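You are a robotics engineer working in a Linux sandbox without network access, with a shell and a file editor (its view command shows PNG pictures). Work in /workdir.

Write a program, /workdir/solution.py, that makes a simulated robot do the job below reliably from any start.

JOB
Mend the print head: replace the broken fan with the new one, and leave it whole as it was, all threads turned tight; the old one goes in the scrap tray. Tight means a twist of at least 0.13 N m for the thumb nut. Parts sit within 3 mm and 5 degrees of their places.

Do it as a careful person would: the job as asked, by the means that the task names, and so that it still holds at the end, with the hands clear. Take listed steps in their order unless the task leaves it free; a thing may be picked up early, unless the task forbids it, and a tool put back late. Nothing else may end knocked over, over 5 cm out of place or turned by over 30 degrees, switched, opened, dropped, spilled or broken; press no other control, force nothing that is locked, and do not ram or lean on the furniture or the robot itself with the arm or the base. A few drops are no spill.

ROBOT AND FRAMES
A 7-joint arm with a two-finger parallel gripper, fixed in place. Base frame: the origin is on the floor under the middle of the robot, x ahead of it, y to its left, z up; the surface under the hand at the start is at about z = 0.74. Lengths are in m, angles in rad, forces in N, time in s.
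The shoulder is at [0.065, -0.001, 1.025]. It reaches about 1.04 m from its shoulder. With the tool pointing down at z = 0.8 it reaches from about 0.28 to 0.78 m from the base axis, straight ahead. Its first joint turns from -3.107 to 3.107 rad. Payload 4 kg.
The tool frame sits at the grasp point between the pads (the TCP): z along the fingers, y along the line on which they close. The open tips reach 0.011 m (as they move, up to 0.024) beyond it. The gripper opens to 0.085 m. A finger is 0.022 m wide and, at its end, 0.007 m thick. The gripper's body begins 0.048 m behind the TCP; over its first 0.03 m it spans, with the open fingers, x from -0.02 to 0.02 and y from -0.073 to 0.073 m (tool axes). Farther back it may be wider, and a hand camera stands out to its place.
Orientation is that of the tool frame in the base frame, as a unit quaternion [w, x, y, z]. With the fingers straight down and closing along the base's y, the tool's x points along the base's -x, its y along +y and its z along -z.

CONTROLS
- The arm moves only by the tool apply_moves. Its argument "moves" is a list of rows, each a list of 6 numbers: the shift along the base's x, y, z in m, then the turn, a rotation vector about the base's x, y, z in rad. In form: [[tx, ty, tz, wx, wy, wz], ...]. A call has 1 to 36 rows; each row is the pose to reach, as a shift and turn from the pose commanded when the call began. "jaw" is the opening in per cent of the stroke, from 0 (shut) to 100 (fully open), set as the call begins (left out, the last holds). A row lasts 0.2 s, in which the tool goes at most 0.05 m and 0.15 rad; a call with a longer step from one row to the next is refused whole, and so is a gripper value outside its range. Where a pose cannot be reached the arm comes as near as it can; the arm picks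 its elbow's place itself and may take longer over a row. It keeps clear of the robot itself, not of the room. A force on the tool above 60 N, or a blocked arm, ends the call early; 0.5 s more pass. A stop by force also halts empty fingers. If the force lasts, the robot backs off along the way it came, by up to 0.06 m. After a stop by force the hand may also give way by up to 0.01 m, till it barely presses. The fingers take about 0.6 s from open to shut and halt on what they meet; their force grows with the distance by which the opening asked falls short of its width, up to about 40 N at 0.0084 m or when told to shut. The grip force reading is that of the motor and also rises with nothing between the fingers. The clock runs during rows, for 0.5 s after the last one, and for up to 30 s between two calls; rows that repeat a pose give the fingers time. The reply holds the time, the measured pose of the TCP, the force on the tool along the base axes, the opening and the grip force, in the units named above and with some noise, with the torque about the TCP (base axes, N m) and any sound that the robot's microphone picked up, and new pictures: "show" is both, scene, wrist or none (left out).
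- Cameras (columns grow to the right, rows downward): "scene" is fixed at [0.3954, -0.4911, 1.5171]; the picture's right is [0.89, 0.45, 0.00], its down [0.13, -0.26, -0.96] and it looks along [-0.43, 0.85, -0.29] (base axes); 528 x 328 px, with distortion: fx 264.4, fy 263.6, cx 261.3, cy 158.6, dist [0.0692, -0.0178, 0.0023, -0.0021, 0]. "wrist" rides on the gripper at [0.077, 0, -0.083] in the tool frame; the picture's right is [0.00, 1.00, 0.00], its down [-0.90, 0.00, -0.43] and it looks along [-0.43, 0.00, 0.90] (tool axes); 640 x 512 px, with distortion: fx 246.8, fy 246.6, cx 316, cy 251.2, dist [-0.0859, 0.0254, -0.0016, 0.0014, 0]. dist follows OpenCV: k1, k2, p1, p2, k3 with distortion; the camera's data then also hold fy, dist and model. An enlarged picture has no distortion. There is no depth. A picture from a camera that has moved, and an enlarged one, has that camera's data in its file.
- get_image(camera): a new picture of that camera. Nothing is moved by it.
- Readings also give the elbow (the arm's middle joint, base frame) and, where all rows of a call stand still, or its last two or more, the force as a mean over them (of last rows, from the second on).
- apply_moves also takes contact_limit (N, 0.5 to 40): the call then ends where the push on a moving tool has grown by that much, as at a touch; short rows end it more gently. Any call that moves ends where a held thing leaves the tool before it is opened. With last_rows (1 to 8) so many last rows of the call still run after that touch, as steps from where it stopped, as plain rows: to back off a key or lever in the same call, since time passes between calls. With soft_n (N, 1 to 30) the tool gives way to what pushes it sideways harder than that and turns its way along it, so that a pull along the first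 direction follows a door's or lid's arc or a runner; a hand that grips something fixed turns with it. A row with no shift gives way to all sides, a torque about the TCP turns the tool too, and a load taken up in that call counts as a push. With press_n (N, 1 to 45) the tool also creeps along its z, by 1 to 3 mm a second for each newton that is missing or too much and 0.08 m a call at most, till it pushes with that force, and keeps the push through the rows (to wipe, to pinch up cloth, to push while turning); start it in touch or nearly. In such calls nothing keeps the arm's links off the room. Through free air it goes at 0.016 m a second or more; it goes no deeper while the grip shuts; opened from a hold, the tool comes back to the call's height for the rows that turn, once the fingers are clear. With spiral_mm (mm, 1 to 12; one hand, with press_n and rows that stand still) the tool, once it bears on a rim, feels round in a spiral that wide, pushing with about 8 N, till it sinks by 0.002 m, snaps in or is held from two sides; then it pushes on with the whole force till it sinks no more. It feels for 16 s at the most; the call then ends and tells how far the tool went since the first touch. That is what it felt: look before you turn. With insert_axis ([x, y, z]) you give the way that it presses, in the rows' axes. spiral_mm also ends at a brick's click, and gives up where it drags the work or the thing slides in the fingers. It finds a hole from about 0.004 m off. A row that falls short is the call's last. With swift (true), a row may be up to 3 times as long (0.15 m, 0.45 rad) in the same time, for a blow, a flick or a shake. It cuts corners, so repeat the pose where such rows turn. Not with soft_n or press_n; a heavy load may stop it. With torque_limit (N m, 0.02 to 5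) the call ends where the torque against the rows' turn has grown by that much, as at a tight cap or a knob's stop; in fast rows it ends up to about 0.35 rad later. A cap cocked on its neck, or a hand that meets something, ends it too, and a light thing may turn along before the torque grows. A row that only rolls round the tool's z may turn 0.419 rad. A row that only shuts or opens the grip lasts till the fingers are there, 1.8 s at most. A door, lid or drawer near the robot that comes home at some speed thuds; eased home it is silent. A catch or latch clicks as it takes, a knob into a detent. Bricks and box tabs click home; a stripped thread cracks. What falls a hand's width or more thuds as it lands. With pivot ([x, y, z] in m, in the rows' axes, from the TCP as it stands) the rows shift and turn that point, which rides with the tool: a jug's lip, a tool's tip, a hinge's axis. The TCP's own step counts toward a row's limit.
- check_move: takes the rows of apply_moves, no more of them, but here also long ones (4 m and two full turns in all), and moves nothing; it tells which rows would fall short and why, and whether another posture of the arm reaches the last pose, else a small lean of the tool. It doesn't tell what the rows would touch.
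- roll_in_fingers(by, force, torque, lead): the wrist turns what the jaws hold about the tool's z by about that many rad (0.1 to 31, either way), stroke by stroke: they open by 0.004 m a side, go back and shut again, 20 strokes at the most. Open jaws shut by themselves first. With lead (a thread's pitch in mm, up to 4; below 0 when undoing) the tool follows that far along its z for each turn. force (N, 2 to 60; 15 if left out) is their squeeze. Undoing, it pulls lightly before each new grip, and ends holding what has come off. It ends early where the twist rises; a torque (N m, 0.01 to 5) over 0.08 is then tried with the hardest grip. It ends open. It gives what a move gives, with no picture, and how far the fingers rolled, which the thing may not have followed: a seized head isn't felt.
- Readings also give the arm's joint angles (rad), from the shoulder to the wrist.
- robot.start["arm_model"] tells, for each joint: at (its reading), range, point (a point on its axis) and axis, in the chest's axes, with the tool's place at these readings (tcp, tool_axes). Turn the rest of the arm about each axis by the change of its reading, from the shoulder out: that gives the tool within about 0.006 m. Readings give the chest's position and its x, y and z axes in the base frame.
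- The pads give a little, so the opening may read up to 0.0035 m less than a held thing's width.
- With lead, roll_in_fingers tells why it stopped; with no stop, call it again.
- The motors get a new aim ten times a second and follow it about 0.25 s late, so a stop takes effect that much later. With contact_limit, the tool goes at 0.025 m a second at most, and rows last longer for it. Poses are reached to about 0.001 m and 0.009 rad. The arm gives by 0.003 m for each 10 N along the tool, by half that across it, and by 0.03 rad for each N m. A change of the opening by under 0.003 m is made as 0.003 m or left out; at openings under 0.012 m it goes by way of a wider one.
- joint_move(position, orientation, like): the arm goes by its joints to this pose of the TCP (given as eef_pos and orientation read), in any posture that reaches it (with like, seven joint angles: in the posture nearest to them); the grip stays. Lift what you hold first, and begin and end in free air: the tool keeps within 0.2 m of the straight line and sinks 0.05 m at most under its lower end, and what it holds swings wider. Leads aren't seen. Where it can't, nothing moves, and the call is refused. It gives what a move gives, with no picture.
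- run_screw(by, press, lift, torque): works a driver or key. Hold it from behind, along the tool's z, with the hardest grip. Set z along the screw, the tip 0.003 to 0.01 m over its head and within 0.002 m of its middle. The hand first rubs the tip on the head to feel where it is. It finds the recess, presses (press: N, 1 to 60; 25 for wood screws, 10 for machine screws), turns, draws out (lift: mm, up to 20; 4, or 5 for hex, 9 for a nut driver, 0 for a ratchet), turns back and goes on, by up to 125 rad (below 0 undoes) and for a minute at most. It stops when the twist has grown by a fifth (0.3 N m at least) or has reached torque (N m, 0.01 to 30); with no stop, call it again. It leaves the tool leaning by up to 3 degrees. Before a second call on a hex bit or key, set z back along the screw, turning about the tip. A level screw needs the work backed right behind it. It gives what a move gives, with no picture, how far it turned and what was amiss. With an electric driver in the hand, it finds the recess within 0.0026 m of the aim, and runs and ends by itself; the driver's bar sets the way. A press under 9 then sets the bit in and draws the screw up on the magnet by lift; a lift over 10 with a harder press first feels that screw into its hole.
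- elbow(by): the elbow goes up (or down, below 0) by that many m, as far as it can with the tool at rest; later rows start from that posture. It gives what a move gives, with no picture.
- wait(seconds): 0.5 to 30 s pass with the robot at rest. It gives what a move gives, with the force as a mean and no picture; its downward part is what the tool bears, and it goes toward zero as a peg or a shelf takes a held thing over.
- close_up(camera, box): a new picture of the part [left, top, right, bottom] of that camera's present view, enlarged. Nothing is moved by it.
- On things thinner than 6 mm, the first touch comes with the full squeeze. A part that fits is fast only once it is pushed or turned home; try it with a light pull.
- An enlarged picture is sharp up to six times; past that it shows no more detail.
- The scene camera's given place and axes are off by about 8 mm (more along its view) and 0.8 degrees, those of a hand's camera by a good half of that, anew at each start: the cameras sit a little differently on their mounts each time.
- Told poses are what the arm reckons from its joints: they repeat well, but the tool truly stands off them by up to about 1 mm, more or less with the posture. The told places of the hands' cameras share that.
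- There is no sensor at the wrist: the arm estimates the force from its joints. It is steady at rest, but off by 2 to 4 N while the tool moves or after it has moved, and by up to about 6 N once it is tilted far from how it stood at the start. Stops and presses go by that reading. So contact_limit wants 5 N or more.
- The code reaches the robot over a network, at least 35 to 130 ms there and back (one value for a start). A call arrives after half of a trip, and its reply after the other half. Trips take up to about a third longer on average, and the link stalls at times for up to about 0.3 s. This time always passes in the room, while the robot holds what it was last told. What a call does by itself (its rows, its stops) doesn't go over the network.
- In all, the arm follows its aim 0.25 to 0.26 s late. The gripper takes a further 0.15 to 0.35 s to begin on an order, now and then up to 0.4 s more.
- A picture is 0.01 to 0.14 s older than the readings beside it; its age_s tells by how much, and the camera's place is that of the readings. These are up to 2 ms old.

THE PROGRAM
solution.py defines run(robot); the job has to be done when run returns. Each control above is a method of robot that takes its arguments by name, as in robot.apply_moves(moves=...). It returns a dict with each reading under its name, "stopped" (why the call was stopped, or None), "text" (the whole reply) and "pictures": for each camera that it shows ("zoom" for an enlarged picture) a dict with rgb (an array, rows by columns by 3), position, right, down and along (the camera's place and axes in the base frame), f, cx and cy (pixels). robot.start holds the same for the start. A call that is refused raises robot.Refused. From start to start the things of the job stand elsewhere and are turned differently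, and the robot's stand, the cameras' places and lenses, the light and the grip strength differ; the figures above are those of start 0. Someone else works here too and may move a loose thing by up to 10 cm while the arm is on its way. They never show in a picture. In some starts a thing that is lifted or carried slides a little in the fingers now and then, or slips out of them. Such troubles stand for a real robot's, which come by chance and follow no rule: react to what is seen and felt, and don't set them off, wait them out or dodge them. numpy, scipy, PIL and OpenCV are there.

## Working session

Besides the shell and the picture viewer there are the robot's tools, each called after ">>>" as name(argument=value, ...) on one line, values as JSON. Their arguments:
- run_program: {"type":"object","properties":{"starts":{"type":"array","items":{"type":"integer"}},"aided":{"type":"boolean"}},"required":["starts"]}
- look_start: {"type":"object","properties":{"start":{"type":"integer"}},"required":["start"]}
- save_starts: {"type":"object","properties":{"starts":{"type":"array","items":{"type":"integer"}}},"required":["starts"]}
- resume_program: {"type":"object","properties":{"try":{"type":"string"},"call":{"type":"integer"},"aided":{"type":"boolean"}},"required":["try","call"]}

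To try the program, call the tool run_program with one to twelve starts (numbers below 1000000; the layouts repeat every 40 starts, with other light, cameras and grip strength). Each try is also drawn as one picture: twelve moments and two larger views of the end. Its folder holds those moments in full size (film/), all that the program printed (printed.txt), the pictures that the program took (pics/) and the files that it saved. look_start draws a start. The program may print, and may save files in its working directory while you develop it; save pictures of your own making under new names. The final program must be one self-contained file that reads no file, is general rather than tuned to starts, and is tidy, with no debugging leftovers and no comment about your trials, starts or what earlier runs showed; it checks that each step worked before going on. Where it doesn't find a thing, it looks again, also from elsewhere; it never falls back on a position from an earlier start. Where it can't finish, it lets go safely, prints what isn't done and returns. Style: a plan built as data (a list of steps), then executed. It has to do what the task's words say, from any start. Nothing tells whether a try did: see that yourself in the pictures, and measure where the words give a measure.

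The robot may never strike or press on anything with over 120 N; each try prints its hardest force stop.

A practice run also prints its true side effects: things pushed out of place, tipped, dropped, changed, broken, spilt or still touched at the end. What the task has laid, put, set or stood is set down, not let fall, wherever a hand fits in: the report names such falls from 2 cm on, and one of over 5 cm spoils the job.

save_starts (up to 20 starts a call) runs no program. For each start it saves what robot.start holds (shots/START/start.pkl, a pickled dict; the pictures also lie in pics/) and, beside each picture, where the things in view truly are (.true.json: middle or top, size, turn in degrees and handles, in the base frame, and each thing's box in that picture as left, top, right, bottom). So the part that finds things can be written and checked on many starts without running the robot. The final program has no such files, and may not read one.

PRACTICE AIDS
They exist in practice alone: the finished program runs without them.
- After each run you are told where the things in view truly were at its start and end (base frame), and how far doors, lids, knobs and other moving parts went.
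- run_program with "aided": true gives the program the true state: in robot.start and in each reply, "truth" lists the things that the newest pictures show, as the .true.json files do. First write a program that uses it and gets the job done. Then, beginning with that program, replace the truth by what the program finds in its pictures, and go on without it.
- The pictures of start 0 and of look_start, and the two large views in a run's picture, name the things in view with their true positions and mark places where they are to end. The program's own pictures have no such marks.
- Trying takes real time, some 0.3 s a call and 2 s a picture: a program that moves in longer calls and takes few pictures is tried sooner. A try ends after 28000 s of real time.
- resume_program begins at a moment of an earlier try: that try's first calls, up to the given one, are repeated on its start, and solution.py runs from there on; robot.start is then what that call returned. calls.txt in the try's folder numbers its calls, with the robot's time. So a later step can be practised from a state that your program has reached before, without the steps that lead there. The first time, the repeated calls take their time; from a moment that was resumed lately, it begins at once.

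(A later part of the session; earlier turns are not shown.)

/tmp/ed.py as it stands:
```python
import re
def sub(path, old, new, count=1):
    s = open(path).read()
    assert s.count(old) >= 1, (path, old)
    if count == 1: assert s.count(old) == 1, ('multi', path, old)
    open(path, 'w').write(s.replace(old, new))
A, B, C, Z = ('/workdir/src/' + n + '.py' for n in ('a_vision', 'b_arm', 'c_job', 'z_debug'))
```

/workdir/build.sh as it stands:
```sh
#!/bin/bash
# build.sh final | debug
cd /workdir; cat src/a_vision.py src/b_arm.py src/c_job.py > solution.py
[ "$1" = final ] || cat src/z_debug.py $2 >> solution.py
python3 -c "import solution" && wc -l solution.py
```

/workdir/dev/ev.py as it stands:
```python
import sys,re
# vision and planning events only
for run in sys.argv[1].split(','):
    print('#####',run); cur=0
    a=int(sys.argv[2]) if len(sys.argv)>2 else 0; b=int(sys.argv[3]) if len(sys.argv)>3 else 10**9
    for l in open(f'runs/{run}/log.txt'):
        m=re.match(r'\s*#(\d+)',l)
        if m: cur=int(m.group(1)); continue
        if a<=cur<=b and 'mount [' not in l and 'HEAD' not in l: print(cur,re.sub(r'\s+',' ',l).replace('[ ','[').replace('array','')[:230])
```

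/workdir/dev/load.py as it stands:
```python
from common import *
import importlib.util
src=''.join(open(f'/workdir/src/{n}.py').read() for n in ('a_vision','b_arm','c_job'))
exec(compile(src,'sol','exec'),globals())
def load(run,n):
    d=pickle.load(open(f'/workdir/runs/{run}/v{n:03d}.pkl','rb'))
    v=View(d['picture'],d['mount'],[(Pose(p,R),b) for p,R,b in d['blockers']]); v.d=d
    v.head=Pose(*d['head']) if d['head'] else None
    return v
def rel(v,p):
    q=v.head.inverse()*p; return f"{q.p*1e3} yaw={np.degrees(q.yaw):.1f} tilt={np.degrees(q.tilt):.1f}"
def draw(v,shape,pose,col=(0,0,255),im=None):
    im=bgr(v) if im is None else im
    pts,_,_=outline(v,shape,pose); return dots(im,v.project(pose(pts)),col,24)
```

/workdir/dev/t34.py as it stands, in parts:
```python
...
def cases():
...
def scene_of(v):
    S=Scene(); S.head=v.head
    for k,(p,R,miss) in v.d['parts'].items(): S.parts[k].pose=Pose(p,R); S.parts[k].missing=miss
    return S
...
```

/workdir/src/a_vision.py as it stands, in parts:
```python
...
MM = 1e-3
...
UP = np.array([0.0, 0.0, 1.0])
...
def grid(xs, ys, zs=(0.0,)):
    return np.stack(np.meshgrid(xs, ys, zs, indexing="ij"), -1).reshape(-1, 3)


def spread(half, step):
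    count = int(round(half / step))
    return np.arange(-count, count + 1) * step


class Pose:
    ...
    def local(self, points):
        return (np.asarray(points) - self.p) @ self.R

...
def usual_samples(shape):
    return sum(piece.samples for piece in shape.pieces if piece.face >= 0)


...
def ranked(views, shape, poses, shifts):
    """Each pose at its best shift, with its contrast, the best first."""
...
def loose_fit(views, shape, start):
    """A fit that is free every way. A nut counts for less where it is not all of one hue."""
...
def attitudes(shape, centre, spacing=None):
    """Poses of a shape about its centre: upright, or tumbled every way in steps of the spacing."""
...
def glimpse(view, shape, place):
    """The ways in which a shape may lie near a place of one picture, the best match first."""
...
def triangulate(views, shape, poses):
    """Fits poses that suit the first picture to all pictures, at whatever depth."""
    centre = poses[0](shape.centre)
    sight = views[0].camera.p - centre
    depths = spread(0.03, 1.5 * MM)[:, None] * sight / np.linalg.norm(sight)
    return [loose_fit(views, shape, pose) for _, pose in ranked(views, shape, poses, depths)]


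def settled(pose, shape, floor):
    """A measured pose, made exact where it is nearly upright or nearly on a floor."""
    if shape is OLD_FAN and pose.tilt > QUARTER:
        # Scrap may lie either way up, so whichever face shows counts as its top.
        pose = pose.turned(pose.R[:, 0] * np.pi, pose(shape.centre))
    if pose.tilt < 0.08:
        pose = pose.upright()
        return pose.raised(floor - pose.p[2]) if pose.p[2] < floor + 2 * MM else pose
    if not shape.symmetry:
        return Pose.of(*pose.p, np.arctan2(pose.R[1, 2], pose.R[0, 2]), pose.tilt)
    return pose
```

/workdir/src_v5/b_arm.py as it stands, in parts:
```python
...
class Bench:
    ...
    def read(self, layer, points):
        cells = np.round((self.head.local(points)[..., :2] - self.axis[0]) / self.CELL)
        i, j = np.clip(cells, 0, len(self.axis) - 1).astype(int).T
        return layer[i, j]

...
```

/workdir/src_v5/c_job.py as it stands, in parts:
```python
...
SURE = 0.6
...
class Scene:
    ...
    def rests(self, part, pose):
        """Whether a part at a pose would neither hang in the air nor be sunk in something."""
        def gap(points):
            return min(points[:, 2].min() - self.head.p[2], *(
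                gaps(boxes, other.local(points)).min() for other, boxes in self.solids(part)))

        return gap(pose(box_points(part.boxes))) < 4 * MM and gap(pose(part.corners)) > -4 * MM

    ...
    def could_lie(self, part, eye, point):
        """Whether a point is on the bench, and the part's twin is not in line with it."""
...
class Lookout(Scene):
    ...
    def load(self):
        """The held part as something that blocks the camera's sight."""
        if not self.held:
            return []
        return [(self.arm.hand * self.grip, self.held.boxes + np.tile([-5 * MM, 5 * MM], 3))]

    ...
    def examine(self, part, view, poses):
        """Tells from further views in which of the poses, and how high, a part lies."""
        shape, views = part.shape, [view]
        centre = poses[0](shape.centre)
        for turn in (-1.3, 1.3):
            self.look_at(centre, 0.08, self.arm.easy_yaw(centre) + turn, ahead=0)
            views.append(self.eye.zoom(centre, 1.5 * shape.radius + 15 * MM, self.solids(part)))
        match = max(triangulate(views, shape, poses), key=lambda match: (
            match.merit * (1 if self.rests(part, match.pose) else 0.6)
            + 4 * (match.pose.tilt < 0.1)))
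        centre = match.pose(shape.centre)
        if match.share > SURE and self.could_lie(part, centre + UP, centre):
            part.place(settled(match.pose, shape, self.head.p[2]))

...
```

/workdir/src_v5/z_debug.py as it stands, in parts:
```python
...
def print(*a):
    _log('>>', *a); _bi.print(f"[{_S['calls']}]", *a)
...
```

View /workdir/pics/a.png

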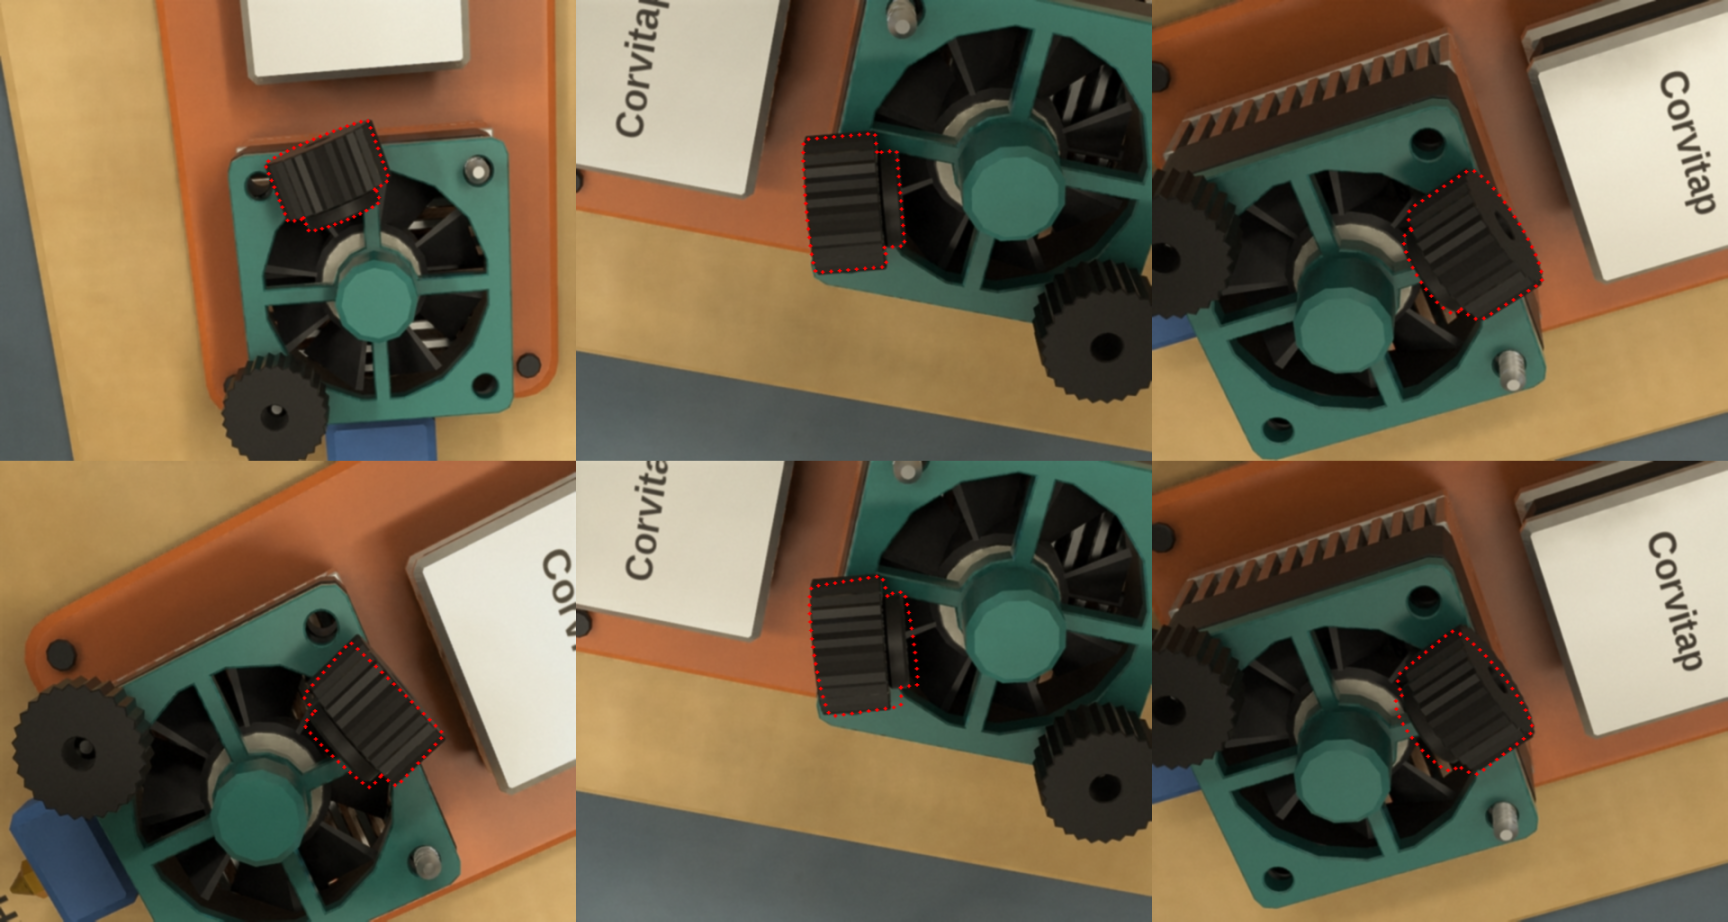

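```bash
cd /workdir && cat > dev/t36.py <<'E'
from t34 import *
def one(c):
    run,ns,name,sh,tr=c; shape=globals()[name]; vs=[load(run,n) for n in ns]; S=scene_of(vs[-1])
    part=[p for p in S.parts.values() if p.shape is shape and p.missing][0]
    place=pickle.load(open(f'runs/{run}/g{ns[0]:03d}.pkl','rb'))['place']
    key=lambda m: m.merit*(1 if S.rests(part,m.pose) else .6)+4*(m.pose.tilt<.1)
    m1=max(triangulate(vs,shape,[m.pose for m in glimpse(vs[0],shape,place)]),key=key); t1=time.time()
    shifts=grid(*[spread(7.5*MM,1.5*MM)]*3)
    poses=[p for _,p in ranked(vs,shape,attitudes(shape,m1.pose(shape.centre),.35),shifts)]; t2=time.time()
    ms=[loose_fit(vs,shape,p) for p in poses]; t3=time.time()
    def err(m):
        c=S.head.local(m.pose(shape.centre))*1e3
        return min([(np.linalg.norm((t-c)[:2]),(t-c)[2],np.degrees(m.pose.tilt)-tl) for t,tl in tr]+[(99,0,0)])
    return run,ns,name,[(m.share,m.merit,S.rests(part,m.pose),*err(m)) for m in [max([m1]+ms[:k],key=key) for k in (0,12,32,200)]],t2-t1,t3-t2,len(ms)
if __name__=='__main__':
    cv2.setNumThreads(1)
    want={'030_start23':(62,77,99,98,104,119,152,155,173,172,200,61,117),'030_start12':(54,66,95,155,207,44),'024_start7':(88,97,175,223,76,327,397),'024_start5':(71,154,215),'022_start8':(20,)}
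    cs=[c for c in cases() if c[1][0] in want.get(c[0],())]
    with Pool(2) as P:
        for r in P.imap(one,cs):
            if r: print(r[0][1:],r[1][0],' | '.join('%.2f %3.0f r%d xy %4.1f dz %4.1f dt %3.0f'%x for x in r[3]),'%.1fs %.1fs %d'%r[4:],flush=True)
E
OMP_NUM_THREADS=1 python3 dev/t36.py
```

```text
22_start8 20 0.52  21 r1 xy  0.3 dz -0.7 dt -46 | 0.87  88 r1 xy  0.8 dz -0.8 dt  -0 | 0.90  93 r1 xy  0.8 dz -0.8 dt  -0 | 0.91  96 r1 xy  0.8 dz -0.8 dt   0 3.6s 5.6s 94
24_start5 71 0.68  42 r1 xy  1.9 dz  1.7 dt  83 | 0.68  42 r1 xy  1.9 dz  1.7 dt  83 | 0.72  49 r1 xy  2.7 dz  3.0 dt  32 | 0.77  51 r1 xy  3.3 dz  4.3 dt  -7 4.2s 5.4s 94
24_start5 154 0.49  20 r1 xy 99.0 dz  0.0 dt   0 | 0.49  20 r1 xy 99.0 dz  0.0 dt   0 | 0.51  25 r1 xy 99.0 dz  0.0 dt   0 | 0.51  25 r1 xy 99.0 dz  0.0 dt   0 2.9s 4.7s 94
24_start5 215 0.47  24 r0 xy 99.0 dz  0.0 dt   0 | 0.65  25 r0 xy 99.0 dz  0.0 dt   0 | 0.65  25 r0 xy 99.0 dz  0.0 dt   0 | 0.71  28 r0 xy 99.0 dz  0.0 dt   0 2.4s 3.6s 94
24_start7 76 0.62  24 r0 xy 20.8 dz  7.4 dt   8 | 0.62  24 r0 xy 20.8 dz  7.4 dt   8 | 0.33  14 r1 xy 18.4 dz  4.1 dt  50 | 0.33  14 r1 xy 18.4 dz  4.1 dt  50 1.7s 2.4s 94
24_start7 88 0.68  41 r1 xy  3.9 dz -2.4 dt   1 | 0.68  41 r1 xy  3.9 dz -2.4 dt   1 | 0.68  41 r1 xy  3.9 dz -2.4 dt   1 | 0.68  41 r1 xy  3.9 dz -2.4 dt   1 3.9s 5.3s 94
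24_start7 97 0.61  34 r1 xy  4.1 dz -1.1 dt -22 | 0.61  34 r1 xy  4.1 dz -1.1 dt -22 | 0.61  34 r1 xy  4.1 dz -1.1 dt -22 | 0.64  39 r1 xy  3.3 dz -2.3 dt   9 3.3s 6.1s 94
24_start7 175 0.59  31 r1 xy  5.1 dz -2.5 dt  44 | 0.59  31 r1 xy  5.1 dz -2.5 dt  44 | 0.58  32 r1 xy  5.4 dz -7.9 dt  32 | 0.62  33 r1 xy  4.8 dz -2.9 dt  20 4.3s 5.5s 94
24_start7 223 0.66  38 r1 xy  3.5 dz -0.6 dt  -5 | 0.70  47 r1 xy  3.5 dz -0.5 dt  -6 | 0.70  47 r1 xy  3.5 dz -0.5 dt  -6 | 0.70  47 r1 xy  3.5 dz -0.5 dt  -6 3.8s 6.0s 94
24_start7 327 0.28   8 r0 xy 35.0 dz  5.3 dt 130 | 0.59  32 r0 xy 30.8 dz  7.3 dt 152 | 0.59  32 r0 xy 30.8 dz  7.3 dt 152 | 0.59  32 r0 xy 30.8 dz  7.3 dt 152 3.3s 5.0s 94
24_start7 397 0.52  17 r0 xy 46.7 dz 10.8 dt  43 | 0.72  28 r0 xy 42.5 dz  9.0 dt  38 | 0.72  28 r0 xy 42.5 dz  9.0 dt  38 | 0.69  28 r0 xy 39.8 dz  9.5 dt 142 1.9s 3.7s 94
30_start12 44 0.62  24 r0 xy 24.6 dz 13.5 dt -22 | 0.62  24 r0 xy 24.6 dz 13.5 dt -22 | 0.62  24 r0 xy 24.6 dz 13.5 dt -22 | 0.62  24 r0 xy 24.6 dz 13.5 dt -22 1.6s 2.7s 94
30_start12 54 0.57  18 r1 xy  7.4 dz  7.3 dt -14 | 0.61  31 r1 xy  0.8 dz -0.7 dt  -8 | 0.82  61 r1 xy  0.6 dz -0.3 dt  -3 | 0.82  61 r1 xy  0.6 dz -0.3 dt  -3 2.9s 5.2s 94
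30_start12 66 0.60  31 r1 xy  4.4 dz -2.8 dt -19 | 0.81  61 r1 xy  0.6 dz -0.4 dt  -5 | 0.81  61 r1 xy  0.6 dz -0.4 dt  -5 | 0.81  61 r1 xy  0.6 dz -0.4 dt  -5 4.0s 5.6s 94
30_start12 95 0.46  17 r1 xy  0.3 dz  1.6 dt -54 | 0.62  33 r1 xy  0.5 dz -0.2 dt  -2 | 0.67  40 r1 xy  0.5 dz -0.1 dt  -2 | 0.67  40 r1 xy  0.5 dz -0.1 dt  -2 4.5s 5.8s 94
30_start12 155 0.65  37 r1 xy  0.6 dz -0.2 dt  -3 | 0.65  37 r1 xy  0.6 dz -0.2 dt  -3 | 0.65  37 r1 xy  0.6 dz -0.2 dt  -3 | 0.65  37 r1 xy  0.6 dz -0.2 dt  -3 4.4s 5.2s 94
30_start12 207 0.61  32 r1 xy  0.7 dz -0.8 dt  -6 | 0.63  34 r1 xy  0.7 dz -0.6 dt  -5 | 0.64  35 r1 xy  0.7 dz  1.0 dt  -3 | 0.64  35 r1 xy  0.7 dz  1.0 dt  -3 4.2s 4.1s 94
30_start23 62 0.53  23 r1 xy  4.3 dz -0.1 dt -36 | 0.53  24 r1 xy  5.0 dz -0.1 dt -24 | 0.54  25 r1 xy  3.4 dz  3.0 dt   5 | 0.60  31 r1 xy  2.8 dz -1.9 dt  -6 4.2s 5.3s 94
30_start23 61 0.59  22 r0 xy 15.3 dz 11.3 dt  36 | 0.59  22 r0 xy 15.3 dz 11.3 dt  36 | 0.59  22 r0 xy 15.3 dz 11.3 dt  36 | 0.59  22 r0 xy 15.3 dz 11.3 dt  36 1.5s 3.2s 94
30_start23 77 0.52  21 r1 xy  5.2 dz  1.6 dt -24 | 0.59  34 r1 xy  4.6 dz  4.8 dt  27 | 0.59  34 r1 xy  4.6 dz  4.8 dt  27 | 0.59  34 r1 xy  4.6 dz  4.8 dt  27 4.1s 5.6s 94
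30_start23 99 0.51  20 r1 xy  3.6 dz  0.6 dt -22 | 0.55  26 r1 xy  1.8 dz  1.3 dt   8 | 0.75  60 r1 xy  2.6 dz -1.0 dt  -0 | 0.75  60 r1 xy  2.6 dz -1.0 dt  -0 3.1s 4.5s 94
30_start23 98 0.51  18 r1 xy  1.2 dz  4.6 dt -19 | 0.53  19 r1 xy  1.6 dz  2.0 dt   6 | 0.64  41 r1 xy  2.5 dz -1.0 dt  -2 | 0.65  43 r1 xy  2.7 dz -1.4 dt  -5 3.5s 5.2s 94
30_start23 104 0.52  19 r1 xy  2.4 dz  1.5 dt   7 | 0.52  19 r1 xy  2.4 dz  1.5 dt   7 | 0.57  30 r1 xy  1.2 dz  5.7 dt -56 | 0.63  39 r1 xy  2.8 dz -1.2 dt  -7 4.0s 4.4s 94
30_start23 119 0.55  28 r1 xy  3.7 dz  4.0 dt  27 | 0.57  31 r1 xy  4.3 dz  2.5 dt -26 | 0.57  31 r1 xy  4.3 dz  2.5 dt -26 | 0.57  31 r1 xy  4.3 dz  2.5 dt -26 3.9s 5.9s 94
30_start23 117 0.48  20 r0 xy 15.9 dz 12.9 dt  28 | 0.48  20 r0 xy 15.9 dz 12.9 dt  28 | 0.48  20 r0 xy 15.9 dz 12.9 dt  28 | 0.48  20 r0 xy 15.9 dz 12.9 dt  28 1.4s 2.5s 94
30_start23 152 0.55  29 r1 xy  3.5 dz  4.1 dt -80 | 0.58  30 r1 xy  3.0 dz -0.0 dt   5 | 0.58  30 r1 xy  3.0 dz -0.0 dt   5 | 0.59  30 r1 xy  3.4 dz  3.4 dt   1 4.4s 5.1s 94
30_start23 155 0.60  31 r1 xy  5.4 dz  0.7 dt  -0 | 0.60  31 r1 xy  5.4 dz  0.7 dt  -0 | 0.57  33 r1 xy  5.1 dz -0.5 dt -31 | 0.74  54 r1 xy  2.3 dz -1.1 dt  -1 3.9s 6.1s 94
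30_start23 173 0.56  26 r1 xy  3.4 dz  1.6 dt  -0 | 0.56  26 r1 xy  3.4 dz  1.6 dt  -0 | 0.56  26 r1 xy  3.4 dz  1.6 dt  -0 | 0.56  28 r1 xy  4.2 dz  2.9 dt  17 5.3s 6.2s 94
30_start23 172 0.52  19 r1 xy  5.0 dz  0.1 dt   1 | 0.56  27 r1 xy  4.5 dz  3.4 dt  19 | 0.56  27 r1 xy  4.5 dz  3.4 dt  19 | 0.66  40 r1 xy  2.6 dz -1.6 dt  -5 4.1s 6.0s 94
30_start23 200 0.47  14 r1 xy  5.5 dz  1.5 dt -25 | 0.59  35 r1 xy  4.8 dz  2.6 dt  30 | 0.59  35 r1 xy  4.8 dz  2.6 dt  30 | 0.59  35 r1 xy  4.8 dz  2.6 dt  30 5.0s 6.2s 94
```

```bash
cd /workdir && python3 dev/ev.py 030_start12 | grep -E "fit v.* NUT|grasp|>>" | awk '$1>255 && $1<600' | cut -c1-200; python3 dev/ev.py 024_start7 | grep -E "fit v.* NUT|grasp|>>|placed" | awk '$1>255 && $1<900' | cut -c1-200 | head -50
```

```text
261  grasp front nut w=19 yaw-easy=1.09 pitch=-0.00 roll=0.00 part tilt=1.29 
263  fit v049 NUT share=0.65 [11.8 -14.6 56.9] yaw=130.7 tilt=74.1 
263  fit v049 NUT share=0.62 [11. -15.1 56.9] yaw=129.1 tilt=74.1 
268 >> screw on the front thumb nut: the fingers met something on the way to the front nut 
384  grasp front nut w=19 yaw-easy=0.24 pitch=0.29 roll=0.24 part tilt=1.15 
386  fit v117 NUT share=0.60 [-13.1 -0.2 74. ] yaw=-105.8 tilt=65.9 
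386  fit v117 NUT share=0.62 [-13. -1.7 74. ] yaw=-105.7 tilt=65.9 
460  grasp front nut w=13 yaw-easy=-1.14 pitch=1.29 roll=0.05 part tilt=1.62 
463  fit v164 NUT share=0.38 [-17.4 -11.4 73.1] yaw=97.8 tilt=93.1 
463  fit v164 NUT share=0.58 [-22. -14.5 73. ] yaw=97.2 tilt=93.0 
554  grasp front nut w=13 yaw-easy=-1.19 pitch=-0.40 roll=0.01 part tilt=1.58 
557  fit v216 NUT share=0.86 [-13.9 -12.4 73.3] yaw=90.4 tilt=90.5 
557  fit v216 NUT share=0.89 [-15.7 -12.6 73.5] yaw=93.1 tilt=90.6 
564  fit v218 NUT share=1.00 [-136.2 -28.5 64.8] yaw=177.9 tilt=88.6 in hand [-2. 7.1 -22.9] tilt=88.6 (was [-2.6 7. -23.2]) 
564  fit v218 NUT share=1.00 [-136.2 -28.5 64.8] yaw=177.9 tilt=88.6 in hand [-2. 7.1 -22.8] tilt=88.6 (was [-2.6 7. -23.2]) 
564  fit v218 NUT share=0.80 [-136.3 -24.7 70.1] yaw=-176.5 tilt=92.4 in hand [-5.8 6.9 -17.6] tilt=92.4 (was [-2.6 7. -23.2]) 
584  grasp front nut w=19 yaw-easy=1.66 pitch=-0.20 roll=0.00 part tilt=1.57 
586  fit v230 NUT share=1.00 [-135.5 -27.8 9.5] yaw=-179.0 tilt=89.9 
586  fit v230 NUT share=1.00 [-135.5 -27.8 9.5] yaw=-179.0 tilt=89.9 
595  fit v232 NUT share=1.00 [-146.8 -29.5 60.9] yaw=21.3 tilt=25.8 in hand [8.3 0.8 -20.1] tilt=77.4 (was [8. 0.2 -19.9]) 
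595  fit v232 NUT share=1.00 [-146.8 -29.5 60.9] yaw=21.3 tilt=25.8 in hand [8.2 0.8 -20.1] tilt=77.4 (was [8. 0.2 -19.9]) 
595  fit v232 NUT share=0.97 [-147.5 -29.7 63.4] yaw=21.6 tilt=26.6 in hand [6.7 0.8 -17.9] tilt=78.1 (was [8. 0.2 -19.9]) 
258  grasp new fan w=50 yaw-easy=-0.82 pitch=0.00 roll=0.00 part tilt=0.00 
260  grasp new fan w=50 yaw-easy=-0.82 pitch=0.00 roll=0.00 part tilt=0.00 
276  grasp guard w=14 yaw-easy=-0.81 pitch=-0.00 roll=-0.00 part tilt=0.00 
278  grasp guard w=14 yaw-easy=-0.81 pitch=0.00 roll=-0.00 part tilt=0.00 
295  grasp front nut w=19 yaw-easy=1.02 pitch=-0.00 roll=0.00 part tilt=0.00 
297  fit v057 NUT share=0.94 [-118.3 -18.9 -0.3] yaw=-36.9 tilt=0.1 
297  grasp front nut w=19 yaw-easy=0.97 pitch=-0.00 roll=0.00 part tilt=0.00 
303 >> (forced drop of the front nut at [-109.6 -7.1 85.9]) 
306 >> screw on the front thumb nut: the held thing left the tool 
324  grasp front nut w=19 yaw-easy=0.29 pitch=0.00 roll=0.00 part tilt=0.00 
326  fit v068 NUT share=0.98 [-154.1 -23.9 -0.1] yaw=48.1 tilt=0.0 
326  grasp front nut w=19 yaw-easy=0.31 pitch=-0.00 roll=0.00 part tilt=0.00 
332  fit v069 NUT share=1.00 [-19.7 -21.5 83. ] yaw=25.0 tilt=0.8 in hand [1.3 -0.1 -27.1] tilt=0.8 (was [-0.1 0.2 -25.7]) 
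332  fit v069 NUT share=1.00 [-19.7 -21.5 83.1] yaw=25.0 tilt=0.8 in hand [1.3 -0.1 -27. ] tilt=0.9 (was [-0.1 0.2 -25.7]) 
341  fit v070 NUT share=0.18 [-20. -20. 66.2] yaw=0.0 tilt=0.0 
382  placed front nut [-13.9 -5.2 64.2] yaw=-43.3 tilt=56.4 
382  grasp front nut w=19 yaw-easy=-2.11 pitch=0.20 roll=0.00 part tilt=0.98 
385  fit v095 NUT share=0.54 [-7.9 -6.8 64.2] yaw=-44.5 tilt=56.4 
407  placed front nut [-15.1 -15.7 73.8] yaw=45.0 tilt=104.3 
407  grasp front nut w=19 yaw-easy=-0.57 pitch=-0.10 roll=0.00 part tilt=1.82 
409  fit v109 NUT share=0.88 [-14.7 -14.7 73.8] yaw=44.9 tilt=104.2 
409  placed front nut [-14.7 -14.7 73.8] yaw=44.9 tilt=104.2 
409  grasp front nut w=19 yaw-easy=-0.57 pitch=-0.10 roll=-0.00 part tilt=1.82 
409 >> screw on the front thumb nut: the front nut did not run down its stud 
410  grasp front nut w=19 yaw-easy=-0.57 pitch=-0.10 roll=-0.00 part tilt=1.82 
412  fit v110 NUT share=0.85 [-14.4 -14.9 73.9] yaw=45.6 tilt=104.2 
412  placed front nut [-14.4 -14.9 73.9] yaw=45.6 tilt=104.2 
412  grasp front nut w=19 yaw-easy=-0.56 pitch=-0.10 roll=-0.00 part tilt=1.82 
419  fit v112 NUT share=1.00 [-167.5 -76.2 53.9] yaw=4.0 tilt=37.3 in hand [12.4 -0.2 -25.6] tilt=89.0 (was [7.7 -0.5 -19.1]) 
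419  fit v112 NUT share=1.00 [-167.5 -76.2 54. ] yaw=4.0 tilt=37.3 in hand [12.4 -0.2 -25.6] tilt=89.0 (was [7.7 -0.5 -19.1]) 
441  grasp front nut w=19 yaw-easy=-0.09 pitch=0.00 roll=0.00 part tilt=0.00 
443  fit v123 NUT share=1.00 [-172.2 -76.9 -0.1] yaw=43.5 tilt=0.0 
443  grasp front nut w=19 yaw-easy=-0.07 pitch=-0.00 roll=-0.00 part tilt=0.00 
449 >> (forced drop of the front nut at [-149.9 -49.2 81.9]) 
452 >> screw on the front thumb nut: the held thing left the tool 
468  placed front nut [-99.6 27.8 13.9] yaw=-6.5 tilt=179.5 
468  grasp front nut w=19 yaw-easy=1.52 pitch=-0.40 roll=0.00 part tilt=3.13 
470  fit v133 NUT share=0.31 [-91. 26.8 13.8] yaw=-4.8 tilt=179.5 
485  placed front nut [-99.7 27.9 13.9] yaw=-57.5 tilt=178.3 
485  grasp front nut w=19 yaw-easy=1.42 pitch=-0.30 roll=-0.02 part tilt=3.11 
487  fit v145 NUT share=0.88 [-100.5 28. 13.9] yaw=-54.3 tilt=178.3 
487  placed front nut [-100.5 28. 13.9] yaw=-54.3 tilt=178.3 
487  grasp front nut w=19 yaw-easy=1.48 pitch=-0.40 roll=-0.02 part tilt=3.11 
495  fit v147 NUT share=0.98 [-170.4 -76.3 64.5] yaw=168.1 tilt=106.4 in hand [2.6 -0.5 -20.6] tilt=157.7 (was [0.1 -0.4 -17.6]) 
495  fit v147 NUT share=1.00 [-170.4 -76.3 64.6] yaw=168.2 tilt=106.3 in hand [2.5 -0.5 -20.5] tilt=157.6 (was [0.1 -0.4 -17.6]) 
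516  placed front nut [-174.1 -77.2 10.5] yaw=1.6 tilt=89.6 
516  grasp front nut w=19 yaw-easy=-1.56 pitch=-0.40 roll=0.00 part tilt=1.56 
520  fit v157 NUT share=0.90 [-173.9 -77.2 10.1] yaw=1.6 tilt=89.7 
520  placed front nut [-173.9 -77.2 10.1] yaw=1.6 tilt=89.7 
520  grasp front nut w=19 yaw-easy=-1.56 pitch=-0.40 roll=0.00 part tilt=1.56 
```

```bash
cd /workdir && python3 - <<'E'
exec(open('/tmp/ed.py').read())
sub(A,'''def settled(pose''','''def rummage(views, shape, centre):
    """Fits a shape to all pictures, starting from every attitude near a place."""
    shifts = grid(*[spread(6 * MM, 2 * MM)] * 3)
    starts = ranked(views, shape, attitudes(shape, centre, 0.35), shifts)
    return [loose_fit(views, shape, pose) for _, pose in starts[:100]]


def settled(pose''')
sub(C,'''        shape, views = part.shape, [view]
        centre = poses[0](shape.centre)
''','''        def credit(match):
            resting = 1 if self.rests(part, match.pose) else 0.6
            return match.merit * resting + 4 * (match.pose.tilt < 0.1)

        shape, views = part.shape, [view]
        centre = poses[0](shape.centre)
''')
sub(C,'''        match = max(triangulate(views, shape, poses), key=lambda match: (
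            match.merit * (1 if self.rests(part, match.pose) else 0.6)
            + 4 * (match.pose.tilt < 0.1)))
        centre = match.pose(shape.centre)
        if match.share > SURE and self.could_lie(part, centre + UP, centre):
''','''        match = max(triangulate(views, shape, poses), key=credit)
        if 0.45 < match.share < 0.8:
            match = max([match, *rummage(views, shape, match.pose(shape.centre))], key=credit)
        centre = match.pose(shape.centre)
        if (match.share > SURE and match.merit > 0.38 * usual_samples(shape)
                and self.could_lie(part, centre + UP, centre)):
''')
E
grep -h "examine" runs/0{22,24,28,29,30}*/log.txt | grep -v " NUT " | awk '{for(i=1;i<=NF;i++) if($i ~ /^share=/){split($i,a,"="); if(a[2]>0.55) print}}' | sed 's/array//g' | cut -c1-190
```

```text
    examine [55, 56, 57] OLD_FAN share=0.97 merit=172 [-109.5   17.8    8.8] yaw=68.0 tilt=19.9 centre=[-108.6   20.1   15.8] | truth [(([-108.8,   20. ,   15.9]), 20)]
    examine [36, 40, 41] GUARD share=0.94 merit=194 [-137.9  -40.7    0.8] yaw=89.9 tilt=1.6 centre=[-137.9  -40.6    3.8] | truth [(([-138.8,  -42. ,    8.3]), 0)]
    examine [38, 44, 45] GUARD share=0.99 merit=177 [-119.8  -30.6   17.7] yaw=-170.9 tilt=178.0 centre=[-119.9  -30.6   14.7] | truth [(([-119.6,  -32.1,    8.2]), 178)]
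    examine [50, 56, 57] GUARD share=0.87 merit=137 [-108.2  -24.7   17.5] yaw=-169.8 tilt=179.0 centre=[-108.2  -24.7   14.5] | truth [(([-107.5,  -25.8,    8.2]), 178)]
    examine [67, 70, 71] GUARD share=0.91 merit=154 [-335.6  131.1   17.3] yaw=-117.2 tilt=179.2 centre=[-335.6  131.    14.3] | truth [(([-335.1,  130.3,    8.2]), 180)]
    examine [104, 110, 111] GUARD share=0.82 merit=127 [-310.6  127.9   17.4] yaw=-152.9 tilt=179.7 centre=[-310.6  127.9   14.4] | truth [(([-310.4,  126.6,    8.2]), 180)]
    examine [116, 122, 123] GUARD share=0.89 merit=146 [-331.    46.6   17.4] yaw=-62.5 tilt=179.6 centre=[-331.    46.6   14.4] | truth [(([-330.6,   46.1,    8.2]), 180)]
    examine [133, 136, 137] GUARD share=0.88 merit=145 [-327.6  144.    16.4] yaw=-121.5 tilt=179.5 centre=[-327.6  144.    13.4] | truth [(([-327.2,  143.7,    8.2]), 180)]
    examine [147, 150, 151] GUARD share=0.69 merit=106 [-311.6  126.9   12.9] yaw=116.7 tilt=0.2 centre=[-311.6  126.9   15.9] | truth [(([-311.1,  125.9,    8.2]), 180)]
    examine [158, 162, 163] GUARD share=0.92 merit=155 [-311.3  126.8   18. ] yaw=26.6 tilt=179.7 centre=[-311.3  126.8   15. ] | truth [(([-311.1,  125.9,    8.2]), 180)]
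    examine [173, 176, 177] GUARD share=0.99 merit=178 [-329.7  144.3   17.5] yaw=145.7 tilt=179.5 centre=[-329.7  144.3   14.5] | truth [(([-329.4,  143. ,    8.2]), 180)]
    examine [187, 190, 191] GUARD share=0.99 merit=178 [-327.6  144.1   18. ] yaw=150.6 tilt=179.2 centre=[-327.6  144.2   15. ] | truth [(([-327.2,  143.7,    8.2]), 180)]
    examine [201, 204, 205] GUARD share=0.97 merit=172 [-328.4  145.6   17.4] yaw=151.1 tilt=179.2 centre=[-328.4  145.5   14.4] | truth [(([-328. ,  144.4,    8.2]), 180)]
    examine [215, 218, 219] GUARD share=0.98 merit=175 [-327.7  145.1   17.1] yaw=151.2 tilt=179.3 centre=[-327.6  145.1   14.1] | truth [(([-327.2,  143.7,    8.2]), 180)]
    examine [229, 232, 233] GUARD share=0.82 merit=152 [-313.2  125.9   12.8] yaw=115.8 tilt=0.2 centre=[-313.2  125.9   15.8] | truth [(([-313.2,  125.2,    8.2]), 180)]
    examine [240, 244, 245] GUARD share=1.00 merit=180 [-313.   125.8   17.3] yaw=-154.2 tilt=179.6 centre=[-313.   125.8   14.3] | truth [(([-313.2,  125.2,    8.2]), 180)]
    examine [255, 258, 259] GUARD share=0.99 merit=176 [-316.5  124.3   17.3] yaw=115.1 tilt=179.6 centre=[-316.5  124.3   14.3] | truth [(([-316.8,  123.1,    8.2]), 180)]
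    examine [269, 272, 273] GUARD share=0.89 merit=147 [-318.8  137.3   17.5] yaw=-134.8 tilt=179.5 centre=[-318.7  137.3   14.5] | truth [(([-318.8,  136.6,    8.2]), 180)]
    examine [306, 312, 313] GUARD share=0.66 merit=79 [-312.7  127.5   16.8] yaw=-151.0 tilt=179.4 centre=[-312.7  127.5   13.8] | truth [(([-312.5,  127.4,    8.2]), 180)]
    examine [346, 352, 353] GUARD share=0.83 merit=130 [-313.1  126.7   17.8] yaw=-155.3 tilt=179.7 centre=[-313.1  126.7   14.8] | truth [(([-312.5,  126. ,    8.2]), 180)]
    examine [363, 366, 367] GUARD share=0.81 merit=123 [-328.3  144.3   15.9] yaw=-123.9 tilt=177.9 centre=[-328.2  144.3   12.9] | truth [(([-328. ,  143. ,    8.2]), 180)]
    examine [400, 406, 407] GUARD share=0.61 merit=64 [-313.1  125.    16.7] yaw=-153.3 tilt=177.9 centre=[-313.1  125.1   13.7] | truth [(([-313.2,  125.2,    8.2]), 180)]
    examine [417, 420, 421] GUARD share=0.77 merit=132 [-313.4  129.    12.3] yaw=120.4 tilt=0.5 centre=[-313.4  129.    15.3] | truth [(([-313.2,  128.1,    8.2]), 180)]
    examine [43, 50, 51] GUARD share=0.91 merit=185 [-163.2  -41.2   10.6] yaw=92.0 tilt=23.3 centre=[-163.2  -40.    13.3] | truth [(([-163.5,  -39.6,   18.6]), 24)]
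    examine [42, 50, 51] OLD_FAN share=1.00 merit=179 [-114.7    7.2    8.9] yaw=70.4 tilt=14.5 centre=[-112.8    7.7   16.1] | truth [(([-113.7,    7.1,   17.1]), 14)]
    examine [56, 64, 65] OLD_FAN share=1.00 merit=179 [-282.6   19.8    4.6] yaw=128.2 tilt=0.2 centre=[-282.6   19.8   12.1] | truth [(([-283.4,   20. ,   12. ]), 0)]
    examine [70, 77, 78] NEW_FAN share=0.93 merit=212 [ 95.3 -14.3   9.6] yaw=90.0 tilt=22.2 centre=[ 98.2 -14.3  16.6] | truth [(([ 97. , -14.3,  18.1]), 23)]
    examine [84, 86, 87] GUARD share=0.98 merit=173 [-134.8  -29.4   18.4] yaw=-165.8 tilt=179.1 centre=[-134.8  -29.5   15.4] | truth [(([-135.6,  -30.3,   10.1]), 180)]
    examine [92, 94, 95] GUARD share=1.00 merit=180 [-159.5  -90.9   17.3] yaw=86.4 tilt=179.3 centre=[-159.5  -90.9   14.3] | truth [(([-159.8,  -91.1,    9.1]), 180)]
    examine [100, 102, 103] GUARD share=1.00 merit=180 [-151.1  -91.8   17.3] yaw=173.0 tilt=179.6 centre=[-151.1  -91.8   14.3] | truth [(([-152. ,  -91.8,    9.1]), 180)]
    examine [112, 114, 115] GUARD share=1.00 merit=180 [-154.4  -81.9   17.3] yaw=-179.6 tilt=179.6 centre=[-154.3  -81.9   14.3] | truth [(([-154.8,  -81.9,    9.1]), 180)]
    examine [120, 122, 123] GUARD share=1.00 merit=180 [-150.9  -91.4   17.2] yaw=82.6 tilt=179.6 centre=[-150.9  -91.4   14.2] | truth [(([-152. ,  -91.8,    9.1]), 180)]
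    examine [126, 128, 129] GUARD share=1.00 merit=180 [-204.   -83.2   17.4] yaw=82.0 tilt=179.8 centre=[-204.   -83.2   14.4] | truth [(([-204.3,  -83.3,    9.1]), 180)]
    examine [134, 136, 137] GUARD share=1.00 merit=180 [-149.1  -91.7   17.3] yaw=173.1 tilt=179.5 centre=[-149.1  -91.7   14.3] | truth [(([-150.6,  -91.8,    9.1]), 180)]
    examine [146, 148, 149] GUARD share=1.00 merit=180 [-146.7  -91.    17.3] yaw=84.4 tilt=179.5 centre=[-146.7  -91.    14.3] | truth [(([-147. ,  -91.1,    9.1]), 180)]
    examine [156, 158, 159] GUARD share=1.00 merit=180 [-144.5  -92.8   17. ] yaw=83.1 tilt=179.3 centre=[-144.5  -92.8   14. ] | truth [(([-144.9,  -93.2,    9.1]), 180)]
    examine [164, 166, 167] GUARD share=1.00 merit=180 [-151.7  -92.5   17.5] yaw=83.2 tilt=179.6 centre=[-151.7  -92.5   14.5] | truth [(([-152.7,  -92.5,    9.1]), 180)]
    examine [176, 178, 179] GUARD share=1.00 merit=180 [-146.8  -92.1   17.4] yaw=173.4 tilt=179.5 centre=[-146.8  -92.1   14.4] | truth [(([-147.7,  -91.8,    9.1]), 180)]
    examine [187, 189, 190] GUARD share=1.00 merit=180 [-150.2  -93.8   17.2] yaw=172.4 tilt=179.5 centre=[-150.2  -93.8   14.2] | truth [(([-151.3,  -93.9,    9.1]), 180)]
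    examine [196, 198, 199] GUARD share=1.00 merit=180 [-150.7  -93.1   17.2] yaw=82.3 tilt=179.4 centre=[-150.7  -93.1   14.2] | truth [(([-152. ,  -93.2,    9.1]), 180)]
    examine [208, 210, 211] GUARD share=1.00 merit=180 [-147.   -91.1   17.5] yaw=83.0 tilt=179.7 centre=[-147.   -91.1   14.5] | truth [(([-148.4,  -91.1,    9.1]), 180)]
    examine [222, 224, 225] GUARD share=1.00 merit=180 [-148.2  -90.4   17.2] yaw=173.3 tilt=179.5 centre=[-148.2  -90.4   14.2] | truth [(([-149.1,  -90.4,    9.1]), 180)]
    examine [35, 37, 38] GUARD share=1.00 merit=179 [-115.3  -38.2   18. ] yaw=148.1 tilt=176.7 centre=[-115.5  -38.3   15. ] | truth [(([-115.3,  -39.7,    8.3]), 176)]
    examine [43, 44, 45] GUARD share=0.81 merit=149 [-363.8   90.2    0.1] yaw=47.1 tilt=1.8 centre=[-363.9   90.3    3.1] | truth [(([-363.3,   88.7,    8.2]), 0)]
    examine [56, 57, 58] GUARD share=0.86 merit=122 [-104.6   29.9    5. ] yaw=-168.1 tilt=179.9 centre=[-104.6   29.9    2. ] | truth [(([-104.6,   28.9,    8.3]), 0)]
    examine [58, 60, 61] GUARD share=0.85 merit=163 [-204.   128.5    0.8] yaw=90.2 tilt=0.3 centre=[-204.   128.5    3.8] | truth [(([-205.1,  129. ,    8.7]), 0)]
    examine [66, 74, 75] OLD_FAN share=0.88 merit=142 [-354.9   -5.3    4.7] yaw=59.9 tilt=0.2 centre=[-354.9   -5.3   12.2] | truth [(([-355.7,   -5.9,   11.7]), 0)]
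    examine [32, 34, 35] GUARD share=0.85 merit=161 [-104.6  -27.2   13.9] yaw=91.6 tilt=1.3 centre=[-104.6  -27.2   16.9] | truth [(([-104.8,  -29.1,   21.9]), 0)]
    examine [38, 40, 41] GUARD share=0.85 merit=163 [-105.4  -27.    14.2] yaw=91.5 tilt=1.4 centre=[-105.5  -27.    17.2] | truth [(([-106.3,  -29.1,   21.9]), 0)]
    examine [95, 96, 97] GUARD share=0.94 merit=184 [-102.3   82.8    0.5] yaw=89.2 tilt=1.8 centre=[-102.3   82.9    3.5] | truth [(([-102.1,   82.9,    9. ]), 0)]
    examine [100, 108, 109] OLD_FAN share=0.99 merit=176 [-128.7  -75.1   -0. ] yaw=110.3 tilt=0.2 centre=[-128.7  -75.1    7.5] | truth [(([-128.9,  -74.9,    8. ]), 0)]
    examine [114, 122, 123] OLD_FAN share=0.98 merit=125 [-336.6  -32.6   19.3] yaw=162.8 tilt=179.8 centre=[-336.5  -32.6   11.8] | truth [(([-336.3,  -32.7,   12. ]), 0)]
    examine [128, 136, 137] NEW_FAN share=0.93 merit=206 [-151.7   -0.     0.4] yaw=92.6 tilt=0.4 centre=[-151.7   -0.1    7.9] | truth [(([-151.9,   -0. ,    8. ]), 0)]
    examine [140, 148, 149] NEW_FAN share=0.94 merit=213 [-122.9  -17.     8.5] yaw=53.7 tilt=19.2 centre=[-124.4  -19.    15.6] | truth [(([-124.2,  -19. ,   16. ]), 19)]
    examine [33, 34, 35] GUARD share=0.91 merit=185 [-145.     8.9    8. ] yaw=87.5 tilt=16.3 centre=[-145.9    9.    10.9] | truth [(([-146.5,    8.9,   15.8]), 17)]
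    examine [42, 50, 51] OLD_FAN share=1.00 merit=179 [-335.4   28.8    4.4] yaw=111.2 tilt=0.4 centre=[-335.4   28.8   11.9] | truth [(([-334.5,   29. ,   11.8]), 0)]
    examine [44, 45, 46] GUARD share=0.93 merit=189 [-132.9   71.3    0.6] yaw=90.6 tilt=1.1 centre=[-132.9   71.3    3.6] | truth [(([-133.4,   72.9,    9.2]), 0)]
    examine [49, 57, 58] OLD_FAN share=0.85 merit=136 [-334.2    4.6    3.9] yaw=104.6 tilt=0.2 centre=[-334.1    4.6   11.4] | truth [(([-334.1,    6.3,   12.1]), 180)]
    examine [36, 44, 45] OLD_FAN share=0.97 merit=172 [-109.2   19.3    0.4] yaw=69.6 tilt=0.6 centre=[-109.1   19.2    7.9] | truth [(([-109.9,   19.2,    7.1]), 0)]
    examine [60, 62, 63] GUARD share=0.96 merit=163 [ 0.5  0.3 63.7] yaw=90.3 tilt=179.4 centre=[ 0.5  0.3 60.7] | truth [(([ 0.4,  0.8, 67.2]), 0)]
    examine [68, 70, 71] GUARD share=0.90 merit=149 [-415.7  -75.4   17.4] yaw=118.6 tilt=179.2 centre=[-415.6  -75.4   14.4] | truth [(([-415.4,  -75.5,    8.1]), 180)]
    examine [79, 81, 82] GUARD share=1.00 merit=180 [-440.8   24.7    5.2] yaw=151.9 tilt=179.9 centre=[-440.8   24.7    2.2] | truth [(([-440.8,   24.9,    8. ]), 0)]
    examine [47, 53, 54] OLD_FAN share=0.91 merit=150 [-443.2  110.1    0.2] yaw=84.6 tilt=0.2 centre=[-443.3  110.     7.7] | truth [(([-309. ,    7.4,   11.2]), 0)]
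    examine [46, 55, 56] OLD_FAN share=1.00 merit=130 [-309.6    8.3   19.5] yaw=-16.9 tilt=179.7 centre=[-309.6    8.3   12. ] | truth [(([-309. ,    7.4,   11.2]), 0)]
    examine [61, 68, 69] NEW_FAN share=0.99 merit=235 [-176.8   44.1    0.6] yaw=124.0 tilt=0.4 centre=[-176.8   44.     8.1] | truth [(([-176.7,   43.2,    7.3]), 0)]
    examine [47, 49, 50] GUARD share=0.94 merit=194 [-172.6  -92.6    0.5] yaw=90.5 tilt=1.5 centre=[-172.6  -92.5    3.5] | truth [(([-172.7,  -92.7,    7.4]), 0)]
    examine [44, 47, 48] GUARD share=0.91 merit=184 [-300.8  -41.1    0.7] yaw=76.5 tilt=0.8 centre=[-300.8  -41.1    3.7] | truth [(([-300. ,  -41.1,    8.7]), 0)]
    examine [51, 59, 60] OLD_FAN share=1.00 merit=180 [-413.9  -46.7    4.5] yaw=89.9 tilt=0.3 centre=[-413.9  -46.7   12. ] | truth [(([-413.1,  -46.7,   11.7]), 0)]
    examine [66, 68, 69] GUARD share=0.94 merit=193 [-232.   -34.8    0.4] yaw=90.1 tilt=0.9 centre=[-232.   -34.7    3.4] | truth [(([-231.1,  -35.4,    8.6]), 0)]
    examine [72, 80, 81] OLD_FAN share=0.99 merit=127 [-219.4  107.4   19.2] yaw=-84.6 tilt=179.8 centre=[-219.4  107.4   11.7] | truth [(([-217.7,  106.8,   11.6]), 180)]
    examine [89, 94, 95] NEW_FAN share=0.94 merit=212 [ 16.6 -13.9  44.2] yaw=82.3 tilt=0.3 centre=[ 16.7 -13.9  51.7] | truth [(([ 17.8, -15.4,  51.7]), 0)]
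    examine [36, 38, 39] GUARD share=0.77 merit=129 [-0.5  0.4 59.6] yaw=90.3 tilt=1.3 centre=[-0.6  0.4 62.5] | truth [(([-0.3,  1.3, 67.5]), 0)]
    examine [24, 26, 27] GUARD share=0.92 merit=184 [-154.9  -26.3    0.7] yaw=91.6 tilt=1.3 centre=[-154.9  -26.3    3.7] | truth [(([-154.1,  -27.3,    8.4]), 0)]
    examine [30, 38, 39] OLD_FAN share=0.99 merit=176 [-87.8   8.9  12.8] yaw=99.9 tilt=25.0 centre=[-91.    8.8  19.6] | truth [(([-89.7,   7.3,  19.4]), 25)]
    examine [34, 36, 37] GUARD share=0.95 merit=197 [-192.   -56.6    0.3] yaw=90.1 tilt=1.3 centre=[-192.   -56.5    3.3] | truth [(([-191.8,  -56.1,    9. ]), 0)]
    examine [40, 48, 49] OLD_FAN share=1.00 merit=130 [-204.6   68.2   19. ] yaw=-15.9 tilt=179.7 centre=[-204.6   68.2   11.5] | truth [(([-204.3,   69. ,   12.1]), 0)]
    examine [54, 61, 62] NEW_FAN share=0.92 merit=175 [ 0.2  0.6 44.1] yaw=90.1 tilt=0.4 centre=[ 0.2  0.6 51.6] | truth [(([ 1. ,  1.8, 52.1]), 0)]
    examine [40, 42, 43] GUARD share=0.90 merit=180 [-296.1   60.8    0.5] yaw=90.0 tilt=0.6 centre=[-296.1   60.8    3.5] | truth [(([-295.6,   60.3,    8.5]), 0)]
    examine [48, 56, 57] OLD_FAN share=1.00 merit=180 [-187.5  -28.8    4.3] yaw=88.6 tilt=0.2 centre=[-187.5  -28.8   11.8] | truth [(([-186.6,  -28.7,   11.5]), 0)]
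    examine [24, 26, 27] GUARD share=0.93 merit=192 [-163.9  -43.2    0.5] yaw=129.5 tilt=0.8 centre=[-163.9  -43.2    3.5] | truth [(([-163.7,  -43.1,    9.5]), 0)]
    examine [35, 42, 43] NEW_FAN share=0.98 merit=230 [-473.9 -113.5    0.3] yaw=79.7 tilt=0.1 centre=[-473.9 -113.5    7.8] | truth [(([-474.2, -112.9,    8.5]), 0)]
    examine [37, 45, 46] OLD_FAN share=0.98 merit=175 [-186.2   70.5    4. ] yaw=41.4 tilt=0.1 centre=[-186.2   70.5   11.5] | truth [(([-185.8,   70.4,   11.2]), 0)]
    examine [65, 73, 74] OLD_FAN share=0.98 merit=174 [-90.1   1.3  12.9] yaw=39.9 tilt=20.6 centre=[-92.8   1.2  19.9] | truth [(([-93.6,   1. ,  19.8]), 20)]
    examine [47, 54, 55] OLD_FAN share=0.96 merit=121 [-102.2  -72.8   23.9] yaw=-72.7 tilt=157.0 centre=[-99.4 -71.9  17. ] | truth [(([-100.5,  -72.6,   17.8]), 157)]
```

```bash
cd /workdir && df -h . | tail -1 && ./build.sh final && awk 'length>100{print FILENAME": "FNR": "length}' solution.py; python3 -m pyflakes solution.py 2>&1 | head; python3 - <<'E'
import ast,re
s=open('/workdir/solution.py').read(); t=ast.parse(s)
names=set()
for n in ast.walk(t):
    if isinstance(n,(ast.FunctionDef,ast.ClassDef)): names.add(n.name)
    if isinstance(n,ast.Name) and isinstance(n.ctx,ast.Store): names.add(n.id)
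    if isinstance(n,ast.Attribute) and isinstance(n.ctx,ast.Store): names.add(n.attr)
    if isinstance(n,ast.arg): names.add(n.arg)
print([n for n in names if len(re.findall(r'\b'+n+r'\b',s))<2])
E
./build.sh debug dev/drop.py
```

```text
/dev/vda        252G   11G   72G  13% /
1661 solution.py
solution.py: 897: 101
solution.py: 942: 101
solution.py: 1238: 105
solution.py: 1464: 101
python3.13: No module named pyflakes
['__call__', '__mul__']
1783 solution.py
```

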